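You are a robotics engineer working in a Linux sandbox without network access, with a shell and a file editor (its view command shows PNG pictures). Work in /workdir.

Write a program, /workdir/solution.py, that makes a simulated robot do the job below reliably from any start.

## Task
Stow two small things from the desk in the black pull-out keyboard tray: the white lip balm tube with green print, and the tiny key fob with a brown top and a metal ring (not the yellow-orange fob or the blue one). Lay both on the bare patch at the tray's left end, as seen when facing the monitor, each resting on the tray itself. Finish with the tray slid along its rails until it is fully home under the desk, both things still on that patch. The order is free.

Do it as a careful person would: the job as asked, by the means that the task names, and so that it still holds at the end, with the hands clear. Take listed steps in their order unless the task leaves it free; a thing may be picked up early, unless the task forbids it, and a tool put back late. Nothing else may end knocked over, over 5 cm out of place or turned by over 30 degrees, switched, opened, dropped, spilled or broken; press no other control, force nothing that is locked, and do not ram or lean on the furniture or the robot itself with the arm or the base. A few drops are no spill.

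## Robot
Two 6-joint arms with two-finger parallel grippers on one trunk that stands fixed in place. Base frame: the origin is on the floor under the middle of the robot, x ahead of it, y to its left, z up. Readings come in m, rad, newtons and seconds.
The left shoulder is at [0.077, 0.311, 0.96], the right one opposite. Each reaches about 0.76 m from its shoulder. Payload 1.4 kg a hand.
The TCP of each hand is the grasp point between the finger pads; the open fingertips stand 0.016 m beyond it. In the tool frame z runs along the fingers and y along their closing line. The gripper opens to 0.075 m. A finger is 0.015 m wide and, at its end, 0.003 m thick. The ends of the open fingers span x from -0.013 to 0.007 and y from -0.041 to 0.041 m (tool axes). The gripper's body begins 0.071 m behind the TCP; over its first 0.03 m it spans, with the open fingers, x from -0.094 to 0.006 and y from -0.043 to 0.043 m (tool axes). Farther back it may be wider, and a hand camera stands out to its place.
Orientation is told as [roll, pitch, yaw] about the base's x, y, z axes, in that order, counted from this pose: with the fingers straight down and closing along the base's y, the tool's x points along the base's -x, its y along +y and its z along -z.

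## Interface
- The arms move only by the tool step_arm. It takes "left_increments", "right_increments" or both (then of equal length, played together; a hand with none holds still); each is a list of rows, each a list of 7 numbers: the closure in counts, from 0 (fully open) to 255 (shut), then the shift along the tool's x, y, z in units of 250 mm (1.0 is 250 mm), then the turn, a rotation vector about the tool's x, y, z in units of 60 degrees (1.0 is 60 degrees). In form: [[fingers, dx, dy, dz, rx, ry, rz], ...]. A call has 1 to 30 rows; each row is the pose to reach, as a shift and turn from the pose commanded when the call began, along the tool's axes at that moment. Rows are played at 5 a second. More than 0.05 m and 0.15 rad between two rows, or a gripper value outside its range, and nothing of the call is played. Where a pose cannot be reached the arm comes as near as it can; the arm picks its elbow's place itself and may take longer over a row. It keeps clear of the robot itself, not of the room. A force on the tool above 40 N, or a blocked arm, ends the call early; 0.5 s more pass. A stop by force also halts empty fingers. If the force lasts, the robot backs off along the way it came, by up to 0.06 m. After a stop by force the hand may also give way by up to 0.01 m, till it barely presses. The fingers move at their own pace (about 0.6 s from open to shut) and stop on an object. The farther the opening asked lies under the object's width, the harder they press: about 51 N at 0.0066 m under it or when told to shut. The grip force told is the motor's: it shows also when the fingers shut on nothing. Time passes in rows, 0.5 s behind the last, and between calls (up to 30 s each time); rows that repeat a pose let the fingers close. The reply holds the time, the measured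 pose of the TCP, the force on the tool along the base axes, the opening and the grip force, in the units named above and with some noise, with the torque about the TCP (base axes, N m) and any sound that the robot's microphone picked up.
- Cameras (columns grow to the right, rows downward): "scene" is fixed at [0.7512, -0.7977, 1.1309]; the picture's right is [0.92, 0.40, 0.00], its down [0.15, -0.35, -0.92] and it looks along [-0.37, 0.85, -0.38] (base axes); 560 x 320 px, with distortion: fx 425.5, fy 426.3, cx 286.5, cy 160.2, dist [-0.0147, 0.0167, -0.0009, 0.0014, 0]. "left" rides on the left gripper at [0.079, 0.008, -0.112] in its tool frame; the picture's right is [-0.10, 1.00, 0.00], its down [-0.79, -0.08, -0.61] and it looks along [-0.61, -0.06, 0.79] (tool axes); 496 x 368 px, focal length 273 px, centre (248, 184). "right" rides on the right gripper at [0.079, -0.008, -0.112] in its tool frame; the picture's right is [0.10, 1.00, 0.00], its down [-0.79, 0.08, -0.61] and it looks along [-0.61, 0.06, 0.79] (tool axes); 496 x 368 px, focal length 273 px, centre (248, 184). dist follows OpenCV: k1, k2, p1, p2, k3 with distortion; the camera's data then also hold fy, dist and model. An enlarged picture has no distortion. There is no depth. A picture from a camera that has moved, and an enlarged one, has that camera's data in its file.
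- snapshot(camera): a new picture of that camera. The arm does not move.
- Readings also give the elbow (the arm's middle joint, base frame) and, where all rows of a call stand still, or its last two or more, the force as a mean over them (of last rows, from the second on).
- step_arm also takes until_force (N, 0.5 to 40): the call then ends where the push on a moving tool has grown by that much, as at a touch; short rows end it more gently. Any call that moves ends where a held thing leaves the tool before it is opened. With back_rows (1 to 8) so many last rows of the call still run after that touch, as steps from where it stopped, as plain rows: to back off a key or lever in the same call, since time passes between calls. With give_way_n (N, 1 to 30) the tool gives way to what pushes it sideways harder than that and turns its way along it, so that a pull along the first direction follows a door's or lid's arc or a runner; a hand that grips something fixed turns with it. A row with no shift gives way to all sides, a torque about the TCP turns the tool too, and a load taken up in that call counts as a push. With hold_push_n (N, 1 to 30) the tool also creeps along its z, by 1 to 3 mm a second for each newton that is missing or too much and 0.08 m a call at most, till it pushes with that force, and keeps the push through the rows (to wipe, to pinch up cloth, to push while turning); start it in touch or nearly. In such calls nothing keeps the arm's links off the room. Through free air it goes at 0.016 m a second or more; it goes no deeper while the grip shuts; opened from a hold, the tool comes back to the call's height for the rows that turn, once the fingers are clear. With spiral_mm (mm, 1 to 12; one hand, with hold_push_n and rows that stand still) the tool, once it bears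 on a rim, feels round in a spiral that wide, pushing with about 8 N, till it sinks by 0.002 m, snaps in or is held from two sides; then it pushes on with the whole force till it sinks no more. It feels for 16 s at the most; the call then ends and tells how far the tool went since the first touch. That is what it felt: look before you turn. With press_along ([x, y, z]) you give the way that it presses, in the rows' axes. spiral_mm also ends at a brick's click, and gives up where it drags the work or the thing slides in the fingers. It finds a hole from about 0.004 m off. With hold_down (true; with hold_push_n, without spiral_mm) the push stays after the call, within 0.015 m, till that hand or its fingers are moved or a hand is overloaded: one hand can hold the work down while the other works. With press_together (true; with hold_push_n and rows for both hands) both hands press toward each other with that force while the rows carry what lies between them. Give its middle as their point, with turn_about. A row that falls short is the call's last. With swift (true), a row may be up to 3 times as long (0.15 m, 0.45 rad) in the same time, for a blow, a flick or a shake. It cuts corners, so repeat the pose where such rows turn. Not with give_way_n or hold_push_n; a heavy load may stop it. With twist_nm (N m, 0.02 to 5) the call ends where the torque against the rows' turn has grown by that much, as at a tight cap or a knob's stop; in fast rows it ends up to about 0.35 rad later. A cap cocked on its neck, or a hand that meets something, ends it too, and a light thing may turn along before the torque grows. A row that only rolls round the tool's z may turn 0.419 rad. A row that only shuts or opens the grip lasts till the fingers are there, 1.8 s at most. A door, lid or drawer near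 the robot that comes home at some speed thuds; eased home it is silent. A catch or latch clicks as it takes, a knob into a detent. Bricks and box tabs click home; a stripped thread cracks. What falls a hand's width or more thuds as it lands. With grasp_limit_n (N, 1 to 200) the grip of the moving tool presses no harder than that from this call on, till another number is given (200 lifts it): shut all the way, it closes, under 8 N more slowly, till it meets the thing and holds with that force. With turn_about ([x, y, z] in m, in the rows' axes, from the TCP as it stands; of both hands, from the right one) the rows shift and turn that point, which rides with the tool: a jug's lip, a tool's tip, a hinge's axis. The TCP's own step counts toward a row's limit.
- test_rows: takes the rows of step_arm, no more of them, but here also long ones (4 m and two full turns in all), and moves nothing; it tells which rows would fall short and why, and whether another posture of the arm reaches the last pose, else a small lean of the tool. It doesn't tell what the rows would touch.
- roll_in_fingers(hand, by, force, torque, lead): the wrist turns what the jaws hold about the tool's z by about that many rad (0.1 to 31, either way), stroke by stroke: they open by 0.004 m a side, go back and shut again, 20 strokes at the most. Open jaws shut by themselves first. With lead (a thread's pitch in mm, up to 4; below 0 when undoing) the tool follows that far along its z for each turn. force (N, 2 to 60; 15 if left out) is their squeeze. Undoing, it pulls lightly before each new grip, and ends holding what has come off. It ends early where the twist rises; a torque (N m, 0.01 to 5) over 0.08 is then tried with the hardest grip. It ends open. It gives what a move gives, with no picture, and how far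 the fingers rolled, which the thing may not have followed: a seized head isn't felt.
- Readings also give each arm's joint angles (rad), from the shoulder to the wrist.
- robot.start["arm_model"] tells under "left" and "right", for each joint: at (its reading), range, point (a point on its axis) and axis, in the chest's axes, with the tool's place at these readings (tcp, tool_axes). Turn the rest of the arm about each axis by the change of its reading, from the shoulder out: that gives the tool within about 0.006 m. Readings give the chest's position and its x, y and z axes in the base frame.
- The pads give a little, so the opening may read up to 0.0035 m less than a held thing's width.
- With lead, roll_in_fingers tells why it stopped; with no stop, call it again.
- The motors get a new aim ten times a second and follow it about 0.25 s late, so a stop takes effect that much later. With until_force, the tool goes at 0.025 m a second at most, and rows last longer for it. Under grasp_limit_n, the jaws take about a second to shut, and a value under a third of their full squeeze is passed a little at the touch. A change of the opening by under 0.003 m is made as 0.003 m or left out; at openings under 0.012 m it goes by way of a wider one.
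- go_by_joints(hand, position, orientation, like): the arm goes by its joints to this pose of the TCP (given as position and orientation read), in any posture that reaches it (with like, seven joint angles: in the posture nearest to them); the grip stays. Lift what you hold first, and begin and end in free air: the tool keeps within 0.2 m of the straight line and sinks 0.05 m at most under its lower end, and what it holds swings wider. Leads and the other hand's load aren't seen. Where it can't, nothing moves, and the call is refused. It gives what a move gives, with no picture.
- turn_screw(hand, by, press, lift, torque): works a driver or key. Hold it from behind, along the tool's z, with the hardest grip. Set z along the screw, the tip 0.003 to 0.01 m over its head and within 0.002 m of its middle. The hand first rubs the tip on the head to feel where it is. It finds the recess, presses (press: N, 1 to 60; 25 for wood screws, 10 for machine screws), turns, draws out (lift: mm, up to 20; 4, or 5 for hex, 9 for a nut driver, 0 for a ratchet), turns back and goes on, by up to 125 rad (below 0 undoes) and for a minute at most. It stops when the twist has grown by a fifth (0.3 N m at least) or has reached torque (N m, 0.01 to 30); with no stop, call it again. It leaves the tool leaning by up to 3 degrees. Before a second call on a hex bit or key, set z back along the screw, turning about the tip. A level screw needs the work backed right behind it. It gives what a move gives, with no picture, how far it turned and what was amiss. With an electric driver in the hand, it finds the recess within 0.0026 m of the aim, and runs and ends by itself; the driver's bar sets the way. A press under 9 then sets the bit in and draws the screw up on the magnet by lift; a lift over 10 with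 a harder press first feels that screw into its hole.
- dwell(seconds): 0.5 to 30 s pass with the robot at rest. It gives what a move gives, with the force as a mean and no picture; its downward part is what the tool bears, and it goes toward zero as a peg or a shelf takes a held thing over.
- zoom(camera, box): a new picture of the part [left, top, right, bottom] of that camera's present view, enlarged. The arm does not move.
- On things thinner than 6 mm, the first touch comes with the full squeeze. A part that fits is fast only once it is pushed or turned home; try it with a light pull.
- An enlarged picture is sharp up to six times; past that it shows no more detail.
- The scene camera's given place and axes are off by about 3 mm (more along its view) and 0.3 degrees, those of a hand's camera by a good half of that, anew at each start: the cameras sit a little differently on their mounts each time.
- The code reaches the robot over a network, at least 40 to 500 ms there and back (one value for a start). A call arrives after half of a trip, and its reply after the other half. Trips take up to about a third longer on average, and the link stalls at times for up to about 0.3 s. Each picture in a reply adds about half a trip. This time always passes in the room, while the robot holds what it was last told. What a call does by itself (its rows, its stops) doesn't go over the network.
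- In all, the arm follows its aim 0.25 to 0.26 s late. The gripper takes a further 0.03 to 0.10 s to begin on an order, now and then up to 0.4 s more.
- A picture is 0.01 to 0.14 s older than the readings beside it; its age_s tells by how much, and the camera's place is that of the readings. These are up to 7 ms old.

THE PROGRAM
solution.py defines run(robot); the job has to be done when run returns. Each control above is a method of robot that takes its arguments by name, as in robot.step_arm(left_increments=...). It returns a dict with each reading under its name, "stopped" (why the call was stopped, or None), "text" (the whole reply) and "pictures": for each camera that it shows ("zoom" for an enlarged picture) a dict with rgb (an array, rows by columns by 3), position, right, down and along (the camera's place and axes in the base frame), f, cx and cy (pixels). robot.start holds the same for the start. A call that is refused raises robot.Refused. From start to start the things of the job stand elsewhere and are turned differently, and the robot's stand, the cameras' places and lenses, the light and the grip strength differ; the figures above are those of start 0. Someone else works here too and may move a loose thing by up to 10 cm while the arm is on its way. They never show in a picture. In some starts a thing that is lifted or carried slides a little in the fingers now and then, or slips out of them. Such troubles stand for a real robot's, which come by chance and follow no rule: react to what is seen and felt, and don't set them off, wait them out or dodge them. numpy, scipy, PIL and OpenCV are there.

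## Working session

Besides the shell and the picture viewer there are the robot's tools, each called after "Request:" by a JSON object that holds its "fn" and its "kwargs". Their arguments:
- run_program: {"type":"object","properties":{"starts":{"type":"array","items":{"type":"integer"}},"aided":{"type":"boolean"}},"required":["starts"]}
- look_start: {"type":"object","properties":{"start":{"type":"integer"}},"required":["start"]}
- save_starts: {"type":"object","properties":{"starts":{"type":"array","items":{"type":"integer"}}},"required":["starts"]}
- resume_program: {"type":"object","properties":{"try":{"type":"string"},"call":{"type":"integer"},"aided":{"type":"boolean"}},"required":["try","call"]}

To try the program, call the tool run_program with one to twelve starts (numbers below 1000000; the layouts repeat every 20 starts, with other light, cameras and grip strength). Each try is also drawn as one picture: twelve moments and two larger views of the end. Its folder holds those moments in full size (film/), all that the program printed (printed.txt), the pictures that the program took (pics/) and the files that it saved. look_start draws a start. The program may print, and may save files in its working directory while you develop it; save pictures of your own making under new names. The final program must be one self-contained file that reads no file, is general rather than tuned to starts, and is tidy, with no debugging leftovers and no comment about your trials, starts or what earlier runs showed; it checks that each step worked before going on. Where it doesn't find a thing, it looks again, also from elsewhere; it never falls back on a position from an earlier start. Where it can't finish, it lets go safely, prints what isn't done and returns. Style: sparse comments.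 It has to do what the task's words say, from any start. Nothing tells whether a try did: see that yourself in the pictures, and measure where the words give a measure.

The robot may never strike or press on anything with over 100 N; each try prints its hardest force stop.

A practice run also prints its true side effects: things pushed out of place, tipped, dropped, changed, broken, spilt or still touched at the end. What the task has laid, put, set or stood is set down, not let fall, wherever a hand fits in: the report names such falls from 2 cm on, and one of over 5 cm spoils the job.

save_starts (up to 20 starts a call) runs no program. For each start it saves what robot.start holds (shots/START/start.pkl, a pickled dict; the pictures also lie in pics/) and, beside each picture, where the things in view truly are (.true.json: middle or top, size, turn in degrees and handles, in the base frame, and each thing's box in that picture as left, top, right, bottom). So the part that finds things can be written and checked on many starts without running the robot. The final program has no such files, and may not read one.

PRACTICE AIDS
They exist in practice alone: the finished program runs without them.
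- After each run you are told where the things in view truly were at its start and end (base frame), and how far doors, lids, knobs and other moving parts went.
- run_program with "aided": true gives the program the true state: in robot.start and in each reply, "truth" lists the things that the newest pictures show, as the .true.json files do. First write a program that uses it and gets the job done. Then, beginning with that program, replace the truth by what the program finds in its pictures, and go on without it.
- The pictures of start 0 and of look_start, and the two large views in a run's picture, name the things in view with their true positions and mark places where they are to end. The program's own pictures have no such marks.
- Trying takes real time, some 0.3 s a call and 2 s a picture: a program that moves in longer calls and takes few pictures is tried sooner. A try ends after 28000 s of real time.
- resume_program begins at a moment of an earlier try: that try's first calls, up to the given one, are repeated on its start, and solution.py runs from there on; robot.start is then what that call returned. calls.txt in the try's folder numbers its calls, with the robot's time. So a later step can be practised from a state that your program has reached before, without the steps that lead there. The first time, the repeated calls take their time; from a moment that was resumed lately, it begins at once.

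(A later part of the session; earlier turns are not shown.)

```bash
cd /workdir; for r in runs/010_start{21,36,17}; do echo $r; grep  "push\|!!\|feel\|touch_down" $r/trace.txt | cut -c1-100 | awk '/feel_tray/{f=1} f' | sed 's/  push //' | head -64; done
```

```text
runs/010_start21
[120 t159.1] feel_tray() -> 0.5641278290854814
[121] @[ 0.0414 -0.1503  0.6066](90,56,0) d[-1. -3. -2.] F[0. 2. 3.] tray 0.24
[122] @[ 0.0409 -0.152   0.5662](90,56,0) d[-1. -1. -2.] F[0. 1. 3.] tray 0.24
[123] @[ 0.0394 -0.1532  0.5638](90,56,0) d[-0. -1. -2.] F[-0.  2.  3.] tray 0.24
[124] @[ 0.0377 -0.1505  0.5627](90,56,-0) d[1. 4. 2.] F[-0. -3. -2.] tray 0.24
[125] @[ 0.0362 -0.1448  0.5651](90,56,-0) d[3. 5. 3.] F[ 0. -2. -2.] tray 0.24
[126] @[ 0.0373 -0.1368  0.564 ](90,56,-0) d[2. 4. 2.] F[-0. -2. -1.] tray 0.24
[127] @[ 0.0369 -0.1308  0.5639](90,56,-0) d[2. 5. 3.] F[ 0. -2. -3.] tray 0.24
[128] @[ 0.0362 -0.126   0.564 ](90,55,-1) d[3. 7. 4.] F[-0. -4. -1.] tray 0.24
[129] @[ 0.036  -0.1255  0.5623](88,54,-1) d[ 3. 13.  7.] F[-1. -6. -0.] tray 0.24
[130] @[ 0.0357 -0.1251  0.562 ](87,53,-2) d[ 3. 20. 13.] F[-0. -6.  0.] tray 0.2399
[131] @[ 0.0357 -0.1245  0.5625](86,52,-3) d[ 3. 26. 17.] F[ 2. -7. -0.] tray 0.2399
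[132] @[ 0.0351 -0.124   0.5624](86,50,-3) d[ 4. 33. 21.] F[  0. -10.   1.] tray 0.2399
[133] @[ 0.0348 -0.1235  0.5623](85,50,-3) d[ 4. 40. 23.] F[  1. -13.   5.] tray 0.2399
[134] @[ 0.0338 -0.1231  0.5592](84,48,-4) d[ 5. 46. 28.] F[  1. -14.   6.] tray 0.2398
[135] @[ 0.0336 -0.1225  0.5583](83,46,-4) d[ 6. 53. 34.] F[  1. -14.   3.] tray 0.2398
[136] @[ 0.0336 -0.1222  0.5575](83,45,-4) d[ 6. 59. 37.] F[  1. -15.   5.] tray 0.2397
[137] @[ 0.0332 -0.1219  0.5564](82,44,-5) d[ 6. 66. 41.] F[  2. -17.   7.] tray 0.2397
[138] @[ 0.0327 -0.1213  0.555 ](82,43,-4) d[ 6. 72. 45.] F[  1. -17.   9.] tray 0.2396
[139] @[ 0.0324 -0.1208  0.5539](81,41,-5) d[ 7. 79. 50.] F[  1. -19.  10.] tray 0.2395
[140] @[ 0.0319 -0.1198  0.5523](81,40,-5) d[ 7. 85. 54.] F[  2. -19.   9.] tray 0.2393
[141] @[ 0.0317 -0.1177  0.5521](81,39,-5) d[ 7. 90. 58.] F[  1. -21.  11.] tray 0.2375
[142] @[ 0.0318 -0.1139  0.5526](81,39,-5) d[ 7. 93. 59.] F[  1. -22.  11.] tray 0.2336
[143] @[ 0.0312 -0.1074  0.5521](81,39,-5) d[ 8. 93. 60.] F[  2. -20.  14.] tray 0.2267
[143 t202.8] push(<function Job.plan_push.<locals>.<lambda> at 0x7f26e1433e20>, 0.5641278290854814) 
[144] @[ 0.0413 -0.15    0.5537](90,56,-0) d[-1. -2. -2.] F[0. 2. 1.] tray 0.2267
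[145] @[ 0.0374 -0.1552  0.5635](89,56,-1) d[3. 3. 5.] F[-0.  1. -3.] tray 0.2267
[146] @[ 0.0409 -0.1518  0.5692](90,56,0) d[2. 2. 4.] F[-1. -1. -3.] tray 0.2267
[147] @[ 0.0425 -0.1436  0.5687](91,56,1) d[ 0.  1. -0.] F[ 1. -0. -1.] tray 0.2267
[148] @[ 0.0425 -0.1375  0.568 ](90,56,0) d[0. 2. 0.] F[-0. -1. -0.] tray 0.2267
[149] @[ 0.0404 -0.1338  0.5664](90,56,-1) d[2. 5. 3.] F[-1. -1. -3.] tray 0.2267
[150] @[ 0.0404 -0.1268  0.5694](90,56,-1) d[2. 5. 4.] F[-1. -2. -2.] tray 0.2267
[151] @[ 0.0423 -0.1169  0.5698](90,56,-0) d[0. 2. 1.] F[ 1. -2. -2.] tray 0.2267
[152] @[ 0.0433 -0.1092  0.5707](90,57,0) d[-1.  2. -3.] F[ 0. -2.  4.] tray 0.2267
[153] @[ 0.0431 -0.1088  0.5705](89,57,-0) d[-1.  8. -4.] F[ -1. -11.  14.] tray 0.2266
[154] @[ 0.0431 -0.1083  0.5709](89,57,-1) d[-0. 15.  0.] F[ -0. -12.   9.] tray 0.2266
[155] @[ 0.0428 -0.1075  0.5715](87,56,-2) d[-0. 21.  4.] F[  0. -15.  12.] tray 0.2266
[156] @[ 0.0427 -0.1069  0.5714](86,55,-3) d[-0. 27.  8.] F[  0. -18.  15.] tray 0.2265
[157] @[ 0.0425 -0.1063  0.5718](85,54,-4) d[ 0. 34. 11.] F[ -1. -21.  17.] tray 0.2263
[158] @[ 0.0425 -0.1005  0.572 ](85,54,-4) d[ 0. 35. 12.] F[ -1. -21.  16.] tray 0.2208
[159] @[ 0.0422 -0.0807  0.572 ](83,55,-5) d[ 0. 35. 12.] F[ -2. -22.  21.] tray 0.2009
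[160] @[ 0.0419 -0.0581  0.5719](83,58,-7) d[ 1. 32. 12.] F[ -1. -22.  21.] tray 0.1784
[161] @[ 0.0419 -0.0351  0.5723](83,61,-7) d[ 1. 30. 11.] F[ -1. -22.  20.] tray 0.1551
[162] @[ 0.0413 -0.0106  0.5724](83,65,-8) d[ 1. 25. 10.] F[ -1. -21.  19.] tray 0.1303
[163] @[0.041  0.0115 0.5727](83,68,-8) d[ 2. 23.  8.] F[  0. -20.  17.] tray 0.1077
[164] @[0.0405 0.0352 0.5728](84,72,-8) d[ 2. 19.  6.] F[ -3. -23.  19.] tray 0.0834
[165] @[0.0401 0.0583 0.5733](84,76,-8) d[ 3. 16.  3.] F[ -2. -21.  16.] tray 0.0602
[166] @[0.0395 0.08   0.5737](85,79,-8) d[ 3. 14.  0.] F[ -4. -24.  17.] tray 0.0382
[167] @[0.0393 0.0886 0.5736](86,81,-7) d[ 3. 13. -1.] F[ -2. -22.  15.] tray 0.0294
[168] @[0.0391 0.0956 0.5735](87,82,-6) d[ 4. 13. -2.] F[ -2. -23.  14.] tray 0.0223
[169] @[0.039  0.1033 0.5737](88,83,-6) d[ 4. 12. -2.] F[ -3. -22.  14.] tray 0.0143
[170] @[0.0388 0.1081 0.5741](89,83,-5) d[ 4. 11. -3.] F[ -2. -22.  14.] tray 0.0099
[171] @[0.0386 0.1124 0.5737](90,83,-4) d[ 4. 11. -4.] F[ -3. -22.  15.] tray 0.0051
[172] @[0.0389 0.117  0.5741](90,83,-4) d[ 4. 10. -4.] F[ -3. -22.  13.] tray 0.0008
   !! 173 ['stopped in row 5 (right hand): the force on the tool passed its limit at 40 N (the readi
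[173] @[0.0358 0.1166 0.5765](94,85,-1) d[0. 0. 0.] F[ 1.  1. -2.] tray -0.0
[173 t259.0] push(<function Job.plan_push.<locals>.<lambda> at 0x7f26e1433e20>, 0.5681278290854814) 
[174] @[0.0376 0.0673 0.564 ](85,75,-4) d[ 2.  4. 12.] F[ 1.  2. -5.] tray -0.0
[175] @[ 0.0363 -0.0517  0.5589](87,62,-2) d[4. 4. 5.] F[-1.  1. -3.] tray -0.0
runs/010_start36
[122 t166.0] feel_tray() -> 0.5604267388885817
[123] @[ 0.0208 -0.1496  0.6038](90,52,-0) d[-1. -3. -3.] F[-0.  1.  2.] tray 0.24
[124] @[ 0.0205 -0.1499  0.5627](90,52,-0) d[-0. -3. -2.] F[ 1. -1.  1.] tray 0.24
[125] @[ 0.0197 -0.1534  0.5603](90,52,0) d[-0. -3. -2.] F[-0.  1.  1.] tray 0.24
[126] @[ 0.0196 -0.1508  0.5604](90,52,0) d[-0.  2.  0.] F[-0. -1. -2.] tray 0.24
[127] @[ 0.018  -0.1466  0.5586](90,52,-0) d[2. 4. 3.] F[-1. -1. -2.] tray 0.24
[128] @[ 0.0178 -0.1383  0.5628](90,52,-0) d[2. 3. 3.] F[ 0. -1. -3.] tray 0.24
[129] @[ 0.0188 -0.1363  0.5629](90,52,-0) d[ 1.  8. -3.] F[-1. -8.  7.] tray 0.24
[130] @[ 0.0186 -0.1359  0.563 ](89,51,-1) d[ 1. 15.  1.] F[  0. -13.  10.] tray 0.2399
[131] @[ 0.0181 -0.1354  0.5631](88,50,-1) d[ 1. 21.  5.] F[  1. -14.  11.] tray 0.2399
[132] @[ 0.018  -0.1351  0.5634](88,48,-1) d[ 1. 28.  9.] F[ -0. -15.  12.] tray 0.2398
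[133] @[ 0.018  -0.1346  0.5638](87,47,-2) d[ 1. 35. 11.] F[  0. -17.  15.] tray 0.2398
[134] @[ 0.0178 -0.1312  0.564 ](87,47,-2) d[ 2. 38. 13.] F[ -1. -19.  17.] tray 0.2365
[135] @[ 0.0178 -0.1229  0.5641](87,47,-2) d[ 2. 37. 13.] F[  0. -19.  16.] tray 0.228
[136] @[ 0.0176 -0.1169  0.5641](86,47,-2) d[ 2. 38. 13.] F[ -1. -19.  16.] tray 0.2222
[137] @[ 0.0175 -0.0963  0.5638](86,48,-3) d[ 2. 37. 14.] F[ -1. -16.  18.] tray 0.2015
[138] @[ 0.0176 -0.0734  0.5638](86,52,-4) d[ 2. 34. 14.] F[  0. -20.  19.] tray 0.1785
[139] @[ 0.0177 -0.0486  0.5631](86,56,-4) d[ 2. 29. 14.] F[  0. -18.  17.] tray 0.1538
[140] @[ 0.0179 -0.0251  0.5627](86,60,-4) d[ 2. 26. 13.] F[ -2. -19.  17.] tray 0.1305
[141] @[ 0.0178 -0.004   0.5622](86,63,-5) d[ 2. 25. 13.] F[ -1. -19.  16.] tray 0.1094
[142] @[0.0181 0.0178 0.5624](86,66,-4) d[ 1. 23. 13.] F[ -3. -20.  16.] tray 0.0878
[143] @[0.018  0.0405 0.5619](86,70,-5) d[ 2. 20. 12.] F[ -2. -18.  13.] tray 0.0654
[144] @[0.0178 0.0629 0.5616](86,74,-5) d[ 2. 18. 11.] F[ -2. -19.  12.] tray 0.0432
[145] @[0.0176 0.0847 0.5612](87,78,-5) d[ 2. 16. 10.] F[ -2. -18.  12.] tray 0.0216
[146] @[0.0179 0.0931 0.5612](88,79,-3) d[ 2. 15.  9.] F[ -2. -19.  13.] tray 0.0133
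[147] @[0.0178 0.0972 0.5611](88,80,-3) d[ 2. 15.  9.] F[ -2. -20.  12.] tray 0.0092
[148] @[0.0177 0.1023 0.5614](88,81,-3) d[ 2. 14.  8.] F[ -2. -19.  12.] tray 0.004
   !! 149 ['heard: thud']
[149] @[0.0178 0.1063 0.5614](89,81,-3) d[ 2. 14.  7.] F[ -1. -18.  11.] tray 0.0003
[150] @[0.018  0.107  0.5614](90,82,-2) d[ 2. 17.  7.] F[ -4. -26.  15.] tray -0.0
   !! 151 ['stopped in row 5 (right hand): the force on the tool passed its limit at 40 N (the readi
[151] @[0.0172 0.1063 0.5642](92,83,-0) d[0. 0. 0.] F[-0. -1.  0.] tray -0.0
[151 t218.5] push(<function Job.plan_push.<locals>.<lambda> at 0x7f91bb1b3e20>, 0.5604267388885817) 
[152] @[0.0159 0.0568 0.5518](86,74,-3) d[ 4.  4. 12.] F[-0.  4. -8.] tray -0.0
[153] @[ 0.016  -0.0507  0.5535](88,59,-1) d[4. 3. 7.] F[-1.  0. -2.] tray -0.0
runs/010_start17
[141 t184.0] feel_tray() -> 0.567282817991575
[142] @[ 0.0608 -0.1526  0.6088](90,64,-0) d[-1. -0. -2.] F[0. 1. 4.] tray 0.24
[143] @[ 0.0631 -0.1518  0.5699](90,64,1) d[-3. -1. -3.] F[ 0. -0.  3.] tray 0.24
[144] @[ 0.0594 -0.1528  0.5669](91,64,0) d[-2. -1. -2.] F[ 2. -1.  3.] tray 0.24
[145] @[ 0.0564 -0.1485  0.5681](90,64,-0) d[ 1.  1. -0.] F[ 0.  0. -0.] tray 0.24
[146] @[ 0.0562 -0.1415  0.568 ](90,64,-0) d[ 1.  1. -1.] F[ 1. -2.  1.] tray 0.24
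[147] @[ 0.057  -0.1345  0.5684](90,64,-0) d[-0.  1. -1.] F[ 1. -0. -0.] tray 0.24
[148] @[ 0.0571 -0.1311  0.5684](89,64,-1) d[-0.  5. -1.] F[ 1. -5.  4.] tray 0.24
[149] @[ 0.0565 -0.1303  0.5689](87,64,-3) d[ 0. 11.  1.] F[  0. -11.   5.] tray 0.2399
[150] @[ 0.0563 -0.1292  0.5697](86,64,-4) d[ 1. 17.  4.] F[  0. -14.   6.] tray 0.2399
[151] @[ 0.0558 -0.1284  0.5699](84,63,-5) d[ 1. 23.  7.] F[  0. -17.   8.] tray 0.2398
[152] @[ 0.0555 -0.1271  0.5704](82,62,-6) d[ 1. 29. 10.] F[  1. -18.   9.] tray 0.239
[153] @[ 0.0554 -0.1236  0.571 ](81,61,-6) d[ 2. 32. 11.] F[ -2. -21.  11.] tray 0.2358
[154] @[ 0.0553 -0.1168  0.5711](81,61,-6) d[ 2. 33. 12.] F[ -1. -22.  12.] tray 0.2296
[155] @[ 0.0547 -0.1102  0.571 ](80,61,-7) d[ 2. 33. 12.] F[ -0. -21.  14.] tray 0.223
[156] @[ 0.0543 -0.0893  0.5712](79,62,-9) d[ 3. 32. 12.] F[ -3. -21.  19.] tray 0.2025
[157] @[ 0.0536 -0.0683  0.572 ](78,65,-11) d[ 3. 31. 10.] F[ -0. -21.  16.] tray 0.1821
[158] @[ 0.0531 -0.0458  0.5723](79,67,-11) d[ 4. 29.  9.] F[ -1. -20.  15.] tray 0.1596
[159] @[ 0.0527 -0.0246  0.573 ](79,70,-12) d[ 4. 27.  7.] F[ -2. -21.  16.] tray 0.1385
[160] @[ 0.0516 -0.0016  0.5734](80,73,-12) d[ 5. 24.  6.] F[ -1. -20.  16.] tray 0.1159
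[161] @[0.0508 0.0206 0.574 ](81,76,-12) d[ 6. 22.  4.] F[ -2. -20.  16.] tray 0.0937
[162] @[0.05   0.043  0.5743](81,78,-12) d[ 7. 20.  1.] F[ -3. -21.  16.] tray 0.0709
[163] @[0.0493 0.0638 0.575 ](84,81,-11) d[ 8. 19. -1.] F[ -2. -21.  15.] tray 0.0502
[164] @[0.0485 0.0855 0.5754](86,84,-9) d[ 8. 17. -3.] F[ -5. -23.  16.] tray 0.0283
[165] @[0.0482 0.0941 0.5757](90,85,-5) d[ 9. 16. -5.] F[ -3. -21.  13.] tray 0.0197
[166] @[0.0482 0.0995 0.5755](92,86,-3) d[ 9. 14. -6.] F[ -5. -21.  15.] tray 0.0142
[167] @[0.0479 0.1026 0.5757](95,87,-0) d[ 9. 15. -7.] F[ -3. -20.  13.] tray 0.0113
[168] @[0.0481 0.1068 0.5761](96,87,0) d[ 9. 15. -7.] F[ -4. -22.  14.] tray 0.0073
[169] @[0.0478 0.1115 0.5758](95,86,-0) d[ 9. 14. -7.] F[ -4. -22.  13.] tray 0.0026
[170] @[0.0479 0.1142 0.5759](97,87,1) d[ 9. 16. -7.] F[ -4. -25.  16.] tray -0.0
   !! 171 ['stopped in row 6 (right hand): the force on the tool passed its limit at 40 N (the readi
[171] @[0.042  0.1127 0.5797](132,88,34) d[0. 0. 0.] F[ 0.  0. -2.] tray -0.0
[171 t239.5] push(<function Job.plan_push.<locals>.<lambda> at 0x7f482d86f6a0>, 0.567282817991575) -
[172] @[0.0578 0.0658 0.568 ](81,79,-8) d[ 2.  2. 12.] F[ 0.  2. -5.] tray -0.0
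[173] @[0.0631 0.0713 0.5658](85,80,-4) d[-3. -4. -2.] F[-2. -1.  4.] tray -0.0
[174] @[0.0609 0.0666 0.5605](88,80,-2) d[-4. -3.  0.] F[-2. -2.  5.] tray -0.0
[175] @[0.0604 0.0678 0.5632](92,81,2) d[-4. -3.  0.] F[-2. -2.  4.] tray -0.0
[176] @[0.0606 0.0719 0.5614](88,81,-0) d[-5.  0.  2.] F[-2. -4.  6.] tray -0.0
[177] @[0.0636 0.0955 0.5678](88,82,-1) d[-8. -3. -3.] F[-2. -3.  5.] tray -0.0
[178] @[0.0636 0.0993 0.5626](88,83,0) d[-8. -3. -4.] F[-1. -3.  5.] tray -0.0
[179] @[0.0622 0.1013 0.5626](88,83,-0) d[-6. -1.  1.] F[-1. -2.  2.] tray -0.0
[180] @[0.0637 0.107  0.5665](90,83,2) d[-8. -3. -3.] F[-1. -3.  3.] tray -0.0
[181] @[0.0642 0.1107 0.5637](91,83,2) d[-8. -3. -4.] F[-1. -4.  4.] tray -0.0
[182] @[0.0622 0.113  0.5617](89,83,1) d[-6. -1.  1.] F[-2. -4.  4.] tray -0.0
[183] @[0.0624 0.1135 0.5619](89,83,0) d[-6.  3.  3.] F[-2. -7.  5.] tray -0.0
[184] @[0.0625 0.1137 0.562 ](88,83,-1) d[-6.  6.  5.] F[ -4. -13.  10.] tray -0.0
[185] @[0.0626 0.1141 0.5622](87,83,-2) d[-7. 10.  7.] F[ -3. -14.  10.] tray -0.0
[186] @[0.0624 0.1143 0.5623](86,83,-4) d[-6. 14.  9.] F[ -5. -18.  14.] tray -0.0
[187] @[0.0621 0.1147 0.5624](84,83,-6) d[-6. 17. 11.] F[ -4. -21.  14.] tray -0.0
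[188] @[0.0621 0.1151 0.5626](82,83,-9) d[-6. 21. 13.] F[ -6. -25.  16.] tray -0.0
   !! 189 ['stopped in row 7 (right hand): the force on the tool passed its limit at 40 N (the readi
[189] @[0.0604 0.1134 0.5633](83,84,-9) d[0. 0. 0.] F[ 3.  4. -7.] tray -0.0
[189 t274.1] push(<function Job.plan_push.<locals>.<lambda> at 0x7f482d86f6a0>, 0.563282817991575) -
[190] @[0.0553 0.0664 0.5532](81,79,-8) d[ 5.  2. 10.] F[ 2.  3. -6.] tray -0.0
[191] @[ 0.0547 -0.049   0.558 ](86,69,-3) d[5. 1. 5.] F[-0.  1. -6.] tray -0.0
```

```bash
cd /workdir; ls; ls dev; wc -l dev/p*.py; cat dev/build.sh; ls runs | tail -30
```

```text
__pycache__
dev
pics
runs
shots
solution.py
start0
v
base.py
build.sh
carryerr.py
e1.py
e2.py
e3.py
e4.py
evalfind.py
geo.py
lib.py
mont.py
p0_head.py
p1_furniture.py
p2_things.py
p3_arm.py
p4_job.py
showbalm.py
showfob.py
wrap.py
  102 dev/p0_head.py
   68 dev/p1_furniture.py
  190 dev/p2_things.py
  294 dev/p3_arm.py
  374 dev/p4_job.py
 1028 total
#!/bin/bash
cd /workdir/dev
if [ "$1" = final ]; then cat p0_head.py p1_furniture.py p2_things.py p3_arm.py p4_job.py > ../solution.py
else cat p0_head.py p1_furniture.py p2_things.py p3_arm.py p4_job.py wrap.py > ../solution.py; fi
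python -m py_compile ../solution.py && wc -l ../solution.py
002_start4
003_start14
004_start4
006_start4
007_start0
007_start1
007_start11
007_start16
007_start19
007_start2
007_start3
007_start5
008_start16
009_start1
009_start11
009_start16
009_start19
009_start2
009_start5
010_start12
010_start17
010_start20
010_start21
010_start31
010_start36
```

```bash
cd /workdir/dev; cat p0_head.py p1_furniture.py
```

```text
"""Stow the lip balm and the brown key fob in the keyboard tray, then slide the tray home.

All planning is done in the desk's frame, which is found in the pictures: x to the right as seen
facing the monitor, y toward the monitor, z up from the floor, the origin under the middle of the
bare patch of the pulled-out tray.
"""
from dataclasses import dataclass

import cv2
import numpy as np
from scipy.optimize import minimize
from scipy.spatial.transform import Rotation

# The furniture, in the desk's frame (m).
DESK_TOP, TRAY_TOP = 0.707, 0.568
HALFWAY = (DESK_TOP + TRAY_TOP) / 2
DESK_LEFT, DESK_FRONT = -0.43, 0.078
CLAMP_X, BOARD_LEFT = -0.081, 0.03
TRAY_LEFT, TRAY_FRONT, TRAY_TRAVEL = -0.058, -0.118, 0.24
KEYBOARD_LEFT = 0.06
PATCH = np.array([0.052, 0.09])

AHEAD, UP = np.array([0.0, 1.0, 0.0]), np.array([0.0, 0.0, 1.0])
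FINGERS_DOWN = np.diag([-1.0, 1.0, -1.0])


class Trouble(Exception):
    pass


def turn(vector):
    return Rotation.from_rotvec(vector).as_matrix()


def spin(angle):
    return turn(np.multiply.outer(angle, UP))


def rotvec(matrix):
    return Rotation.from_matrix(matrix).as_rotvec()


def wrap(angle, period=2 * np.pi):
    return (angle + period / 2) % period - period / 2


def tool(heading, pitch=0.0, roll=0.0):
    """Tool axes, from degrees. The camera trails the heading; pitch swings the tips ahead, roll to the right."""
    angles = np.stack(np.broadcast_arrays(heading, np.negative(pitch), np.negative(roll)), -1)
    return Rotation.from_euler("ZYX", angles, degrees=True).as_matrix() @ FINGERS_DOWN


def combinations(*values):
    return [a.ravel() for a in np.meshgrid(*values, indexing="ij")]


@dataclass
class Frame:
    origin: np.ndarray
    axes: np.ndarray

    def point(self, base_point):
        return (np.asarray(base_point) - self.origin) @ self.axes

    def shifted(self, x, y, angle=0.0):
        return Frame(self.origin + self.axes @ [x, y, 0.0], self.axes @ spin(angle))


BASE = Frame(np.zeros(3), np.eye(3))


class View:
    """A picture with its camera, in a given frame."""

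    def __init__(self, picture, frame):
        self.rgb = picture["rgb"].astype(np.float32)
        self.position = frame.point(picture["position"])
        self.axes = frame.axes.T @ np.array([picture[k] for k in ("right", "down", "along")]).T
        self.focal = np.array([picture["f"], picture.get("fy", picture["f"])])
        self.centre = np.array([picture["cx"], picture["cy"]]) - 0.5
        self.dist = picture.get("dist")

    def pixels(self, points):
        local = (points - self.position) @ self.axes
        x, y = (local[..., i] / np.maximum(local[..., 2], 1e-3) for i in (0, 1))
        if self.dist is not None:
            k1, k2, p1, p2, k3 = self.dist
            r = np.minimum(x * x + y * y, 2.0)
            gain = 1 + r * (k1 + r * (k2 + r * k3))
            x, y = (x * gain + 2 * p1 * x * y + p2 * (r + 2 * x * x),
                    y * gain + 2 * p2 * x * y + p1 * (r + 2 * y * y))
        return np.stack([x, y], -1) * self.focal + self.centre

    def on_level(self, pixel, z):
        ray = self.axes @ np.append((pixel - self.centre) / self.focal, 1.0)
        return self.position + ray * (z - self.position[2]) / min(ray[2], -1e-3)

    def sample(self, image, points, outside=0.0):
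        at = np.clip(self.pixels(points), -1e4, 1e4).astype(np.float32)
        return cv2.remap(image, at[..., 0], at[..., 1], cv2.INTER_LINEAR, borderValue=(outside,) * 3)


# ---------------------------------------------------------------- finding the furniture

# Patterns: (x0, x1, y0, y1, weight) boxes that are high or low in a colour measure.
DESK_PATTERN = [
    (DESK_LEFT + 0.04, CLAMP_X - 0.025, DESK_FRONT, DESK_FRONT + 0.018, 1.0),
    (DESK_LEFT + 0.04, CLAMP_X - 0.025, DESK_FRONT - 0.018, DESK_FRONT, -1.0),
    (CLAMP_X + 0.025, 0.2, DESK_FRONT, DESK_FRONT + 0.012, 0.5),
    (CLAMP_X + 0.025, 0.2, DESK_FRONT - 0.012, DESK_FRONT, -0.5),
    (CLAMP_X - 0.02, CLAMP_X + 0.02, DESK_FRONT + 0.004, DESK_FRONT + 0.05, -1.0),
    (CLAMP_X - 0.042, CLAMP_X - 0.022, DESK_FRONT + 0.004, DESK_FRONT + 0.05, 0.5),
    (CLAMP_X + 0.022, CLAMP_X + 0.042, DESK_FRONT + 0.004, DESK_FRONT + 0.05, 0.5),
]
CORNER_PATTERN = [
    (0.0, 0.012, 0.0, 0.08, 0.5), (-0.012, 0.0, 0.0, 0.08, -0.5),
    (0.0, 0.1, 0.0, 0.012, 0.5), (0.0, 0.1, -0.012, 0.0, -0.5),
]


def woodness(rgb):
    red, green, blue = np.moveaxis(rgb, -1, 0)
    warm = np.clip(((red - blue) / (red + 1) - 0.02) / 0.06, 0, 1)
    level = np.percentile(green[warm > 0.5], 85) if (warm > 0.5).any() else 255.0
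    return (warm * np.clip((green / level - 0.35) / 0.45, 0, 1)).astype(np.float32)


def greyness(rgb):
    """High on the blue-black tray, low on the red-brown floor."""
    red, _, blue = np.moveaxis(cv2.GaussianBlur(rgb, (0, 0), 1.0), -1, 0)
    return np.clip(((blue - red) / (blue + red + 10) + 0.25) / 0.25, 0, 1).astype(np.float32)


def match(view, image, pattern, z, around, angles, reach, cell):
    """Best score, shift and turn of a pattern that lies at height z."""
    boxes = np.round(np.array(pattern)[:, :4] / cell).astype(int)
    n = int(round(reach / cell))
    x0, y0 = boxes[:, 0].min(), boxes[:, 2].min()
    kernel = np.zeros((boxes[:, 3].max() - y0, boxes[:, 1].max() - x0), np.float32)
    for (a, b, c, d), box in zip(boxes, pattern):
        kernel[c - y0:d - y0, a - x0:b - x0] += box[4] / ((b - a) * (d - c))
    x, y = np.meshgrid(np.arange(kernel.shape[1] + 2 * n) + x0 - n, np.arange(kernel.shape[0] + 2 * n) + y0 - n)
    grid = np.stack([(x + 0.5) * cell, (y + 0.5) * cell, np.full(x.shape, z)], -1)
    best = (-np.inf, 0.0, 0.0, 0.0)
    for angle in angles:
        flat = view.sample(image, grid @ spin(angle).T + [*around, 0.0], 0.5)
        _, score, _, (i, j) = cv2.minMaxLoc(cv2.matchTemplate(flat, kernel, cv2.TM_CCORR))
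        if score > best[0]:
            shift = spin(angle)[:2, :2] @ [(i - n) * cell, (j - n) * cell] + around
            best = (score, *shift, angle)
    return best


def find_desk(picture):
    """The desk's frame, from its front edge and the tray's clamp on it, or None."""
    view = View(picture, BASE)
    wood = woodness(view.rgb)
    _, x, y, angle = match(view, wood, DESK_PATTERN, DESK_TOP, (0.45, 0.0), np.radians(np.arange(-170, -9, 2)), 0.36, 0.004)
    fine = angle + np.radians(np.arange(-3, 3.1, 0.25))
    score, x, y, angle = match(view, wood, DESK_PATTERN, DESK_TOP, (x, y), fine, 0.02, 0.001)
    return BASE.shifted(x, y, angle) if score > 1.1 else None


def find_tray(view):
    """How far the tray's front left corner lies from where it is expected, or None."""
    corner = (TRAY_LEFT - 0.002, TRAY_FRONT - 0.009)  # the hand droops, so it sees the corner a little nearer
    score, x, y, _ = match(view, greyness(view.rgb), CORNER_PATTERN, TRAY_TOP, corner, np.radians(np.arange(-10, 11)), 0.07, 0.001)
    return np.array([x, y]) - corner if score > 0.6 else None
```

```bash
cd /workdir/dev; cat p2_things.py
```

```text
# ---------------------------------------------------------------- finding the things

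def ramp(value, zero, one):
    return np.clip((value - zero) / (one - zero), 0, 1).astype(np.float32)


def block(half, z0, z1):
    return np.array([(x, y, z) for x in (-half, half) for y in (-half, half) for z in (z0, z1)])


def circle(radius, count=16):
    angles = np.linspace(0, 2 * np.pi, count, endpoint=False)
    return radius * np.cos(angles), radius * np.sin(angles)


@dataclass
class Sighting:
    x: float
    y: float
    angle: float
    level: float
    score: float
    sureness: float = 1.0

    @property
    def xy(self):
        return np.array([self.x, self.y])

    @property
    def middle(self):
        return np.array([self.x, self.y, self.level + PINCH_HEIGHT])

    @property
    def in_tray(self):
        return self.level < HALFWAY

    def place(self, points):
        return points @ spin(self.angle).T + [self.x, self.y, self.level]


class Crop:
    """The picture round a point, at a fixed scale, for fitting outlines."""
    CELL, SIZE = 0.0006, 240

    def __init__(self, view, point):
        self.view = view
        self.scale = ((point - view.position) @ view.axes[:, 2]) / (view.focal[0] * self.CELL)
        self.offset = self.SIZE / 2 - self.scale * view.pixels(point)
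        warp = np.column_stack([self.scale * np.eye(2), self.offset])
        smooth = cv2.GaussianBlur(view.rgb, (0, 0), max(0.5, 0.5 / self.scale))
        self.rgb = cv2.warpAffine(smooth, warp, (self.SIZE, self.SIZE))

    def pixels(self, points):
        return self.view.pixels(points) * self.scale + self.offset

    def outline(self, parts, seen):
        mask = np.zeros((self.SIZE, self.SIZE), np.uint8)
        for part in parts:
            hull = cv2.convexHull(np.round(self.pixels(seen.place(part)) * 16).astype(np.int32))
            cv2.fillConvexPoly(mask, hull, 255, cv2.LINE_AA, 4)
        return mask.astype(np.float32) / 255

    def fit(self, measure, parts, guesses):
        """The pose whose outline covers the measure best, scored by its contrast with the rim."""
        level, gain = guesses[0].level, measure - 0.5
        unit = np.array([0.002, 0.002, 0.12])

        def cost(pose):
            return -float((self.outline(parts, Sighting(*pose * unit, level, 0.0)) * gain).sum())

        starts = sorted((np.array([g.x, g.y, g.angle]) / unit for g in guesses), key=cost)[:3]
        best = min((minimize(cost, s, method="Nelder-Mead",
                             options={"initial_simplex": s + np.eye(4, 3), "xatol": 0.05, "fatol": 0.5})
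                    for s in starts), key=lambda result: result.fun)
        seen = Sighting(*best.x * unit, level, 0.0)
        inside = self.outline(parts, seen)
        seen.score = (inside * measure).sum() / (inside.sum() + 1) - self.around(measure, parts, seen, 17)
        return seen

    def around(self, measure, parts, seen, size):
        """The mean of a measure in a rim round the outline."""
        inside = self.outline(parts, seen)
        rim = cv2.dilate(inside, np.ones((size, size))) - cv2.dilate(inside, np.ones((5, 5)))
        return (rim * measure).sum() / (rim.sum() + 1)


class Thing:
    def find(self, view, level, area):
        """The best sighting on a surface at this height, within (x0, x1, y0, y1), or None."""
        wood = woodness(view.rgb) > 0.7
        on_desk = level > HALFWAY and wood.any()
        tint = np.median(view.rgb[wood, 2] / (view.rgb[wood, 0] + 1)) if on_desk else 0.8
        marks = self.mark(cv2.GaussianBlur(view.rgb, (0, 0), 0.7), tint) > 0.5
        _, _, stats, centres = cv2.connectedComponentsWithStats(marks.astype(np.uint8))
        seeds = []
        for count, centre in zip(stats[1:, cv2.CC_STAT_AREA], centres[1:]):
            point = view.on_level(centre, level + 0.008)
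            size = count * (((point - view.position) @ view.axes[:, 2]) / view.focal[0]) ** 2
            inside = area[0] < point[0] < area[1] and area[2] < point[1] < area[3]
            if inside and self.MARK[0] < size < self.MARK[1] and np.linalg.norm((point - view.position)[:2]) < 0.32:
                seeds.append((size, point))
        seeds.sort(key=lambda seed: -seed[0])
        found = [self.examine(Crop(view, point), point, level, tint) for _, point in seeds[:8]]
        best = max(found, key=lambda seen: seen.score, default=None)
        return best if best and best.score > self.LEAST_SCORE else None


class Fob(Thing):
    """A brown cube with a button on top; its x points to the ring, from which a cord runs to -y."""
    name = "key fob"
    MARK, LEAST_SCORE = (0.8e-4, 8e-4), 0.55
    PARTS = [block(0.0067, 0.0005, 0.0105), block(0.0036, 0.0105, 0.0165)]
    TAIL = np.array([(0.0115 + x, y, 0.002) for x, y in zip(*circle(0.0045, 8))]
                    + [(0.016 + 0.006 * s, -0.003 - 0.026 * s, 0.001) for s in np.linspace(0, 1, 12)])
    FOOT = np.vstack([block(0.008, 0.0, 0.0)[::2], TAIL[::2], [(0.026, -0.03, 0.0)]])
    PITCH, SLACK, SLEWS = 22, 0.0035, [-30, -15, 0, 15, 30]
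    SPOTS = np.column_stack(combinations([-0.016, -0.004, 0.008], [-0.05, -0.02, 0.0, 0.01, 0.02, 0.03, 0.04]))

    @staticmethod
    def mark(rgb, tint):
        red, green, blue = np.moveaxis(rgb, -1, 0) + 1
        orange = ramp(blue / red / min(tint, 0.8), 0.68, 0.48)
        return orange * ramp(green / red, 0.86, 0.78) * ramp(green / red, 0.26, 0.34) * ramp(red, 12, 22)

    @staticmethod
    def awkwardness(axes):
        tilt = np.degrees(np.arccos(np.clip(axes[:, 2, 2], -1, 1)))
        return 0.2 * tilt + 0.02 * tilt ** 2

    def examine(self, crop, point, level, tint):
        guesses = [Sighting(*point[:2], angle, level, 0.0) for angle in np.radians(np.arange(0, 90, 15))]
        seen = crop.fit(self.mark(crop.rgb, tint), self.PARTS, guesses)
        red, green, blue = np.moveaxis(crop.rgb, -1, 0) + 1
        floor = (green < 0.72 * red) & (blue < 0.62 * red) & (red > 12)
        seen.score -= crop.around(floor, self.PARTS, seen, 41)
        shade = np.log(red + 20)
        thin = cv2.morphologyEx(shade, cv2.MORPH_TOPHAT if seen.in_tray else cv2.MORPH_BLACKHAT, np.ones((7, 7)))
        body = cv2.dilate(crop.outline(self.PARTS, seen), np.ones((7, 7)))
        thin = cv2.dilate(np.minimum(thin, 0.3) * (1 - body), np.ones((9, 9)))

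        def tail(angle):
            at = crop.pixels(Sighting(seen.x, seen.y, angle, level, 0.0).place(self.TAIL))
            column, row = np.clip(np.round(at).astype(int), 0, crop.SIZE - 1).T
            return thin[row, column].mean()

        angles = seen.angle + np.arange(4) * np.pi / 2
        tails = np.array([tail(angle) for angle in angles])
        sight = crop.view.position - point
        steep = ramp(sight[2] / np.linalg.norm(sight), 0.3, 0.5)
        seen.angle, seen.sureness = angles[tails.argmax()], steep * np.diff(np.sort(tails))[-1]
        return seen


class Balm(Thing):
    """A white tube; its x points to the end with the green band."""
    name = "lip balm"
    MARK, LEAST_SCORE = (1.2e-5, 4e-4), 0.62
    BAND = 0.023
    PARTS = [np.array([(x, y, 0.008 + z) for x in (-0.033, 0.033) for y, z in zip(*circle(0.008))])]
    FOOT = np.array([(x, y, 0.0) for x in np.linspace(-0.033, 0.033, 7) for y in (-0.008, 0.008)])
    PITCH, SLACK, SLEWS = 12, 0.007, [-15, 0, 15]
    SPOTS = np.column_stack(combinations([-0.018, -0.024, -0.01, 0.0], [-0.04, -0.03, -0.018]))

    @staticmethod
    def mark(rgb, tint):
        red, green, blue = np.moveaxis(rgb, -1, 0) + 8
        return ramp((green - red) / (green + red), 0.07, 0.15) * ramp(green / blue, 0.88, 0.96) * ramp(green, 45, 65)

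    @staticmethod
    def awkwardness(axes):
        """It should lie level, and along the rails so that it doesn't roll when the tray slides."""
        across, _, slope = np.degrees(np.arcsin(np.clip(np.abs(axes[:, :, 0]), 0, 1))).T
        return 1.5 * slope + 0.3 * across

    def examine(self, crop, point, level, tint):
        guesses = [Sighting(*(point - self.BAND * spin(angle)[:, 0])[:2], angle, level, 0.0)
                   for angle in np.radians(np.arange(0, 360, 8))]
        red, green, blue = np.moveaxis(crop.rgb, -1, 0) + 1
        if guesses[0].in_tray:
            dark = np.median(red[red > 2])
            white = ramp(red, dark + 0.25 * (np.percentile(red, 98) - dark), dark + 0.55 * (np.percentile(red, 98) - dark))
        else:
            lit = ramp(green / np.percentile(green, 90), 0.25, 0.33)
            cool = (blue - red) / (blue + red)
            close = (np.hypot(*np.indices(cool.shape) - crop.SIZE / 2) < 38) & (lit > 0.5) & (self.mark(crop.rgb, tint) < 0.1)
            wood, tube = np.percentile(cool[close], [25, 85]) if close.any() else (0.0, 1.0)
            white = lit * ramp((cool - wood) / max(tube - wood, 0.06), 0.4, 0.75)
        return crop.fit(np.maximum(white, self.mark(crop.rgb, tint)), self.PARTS, guesses)
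```

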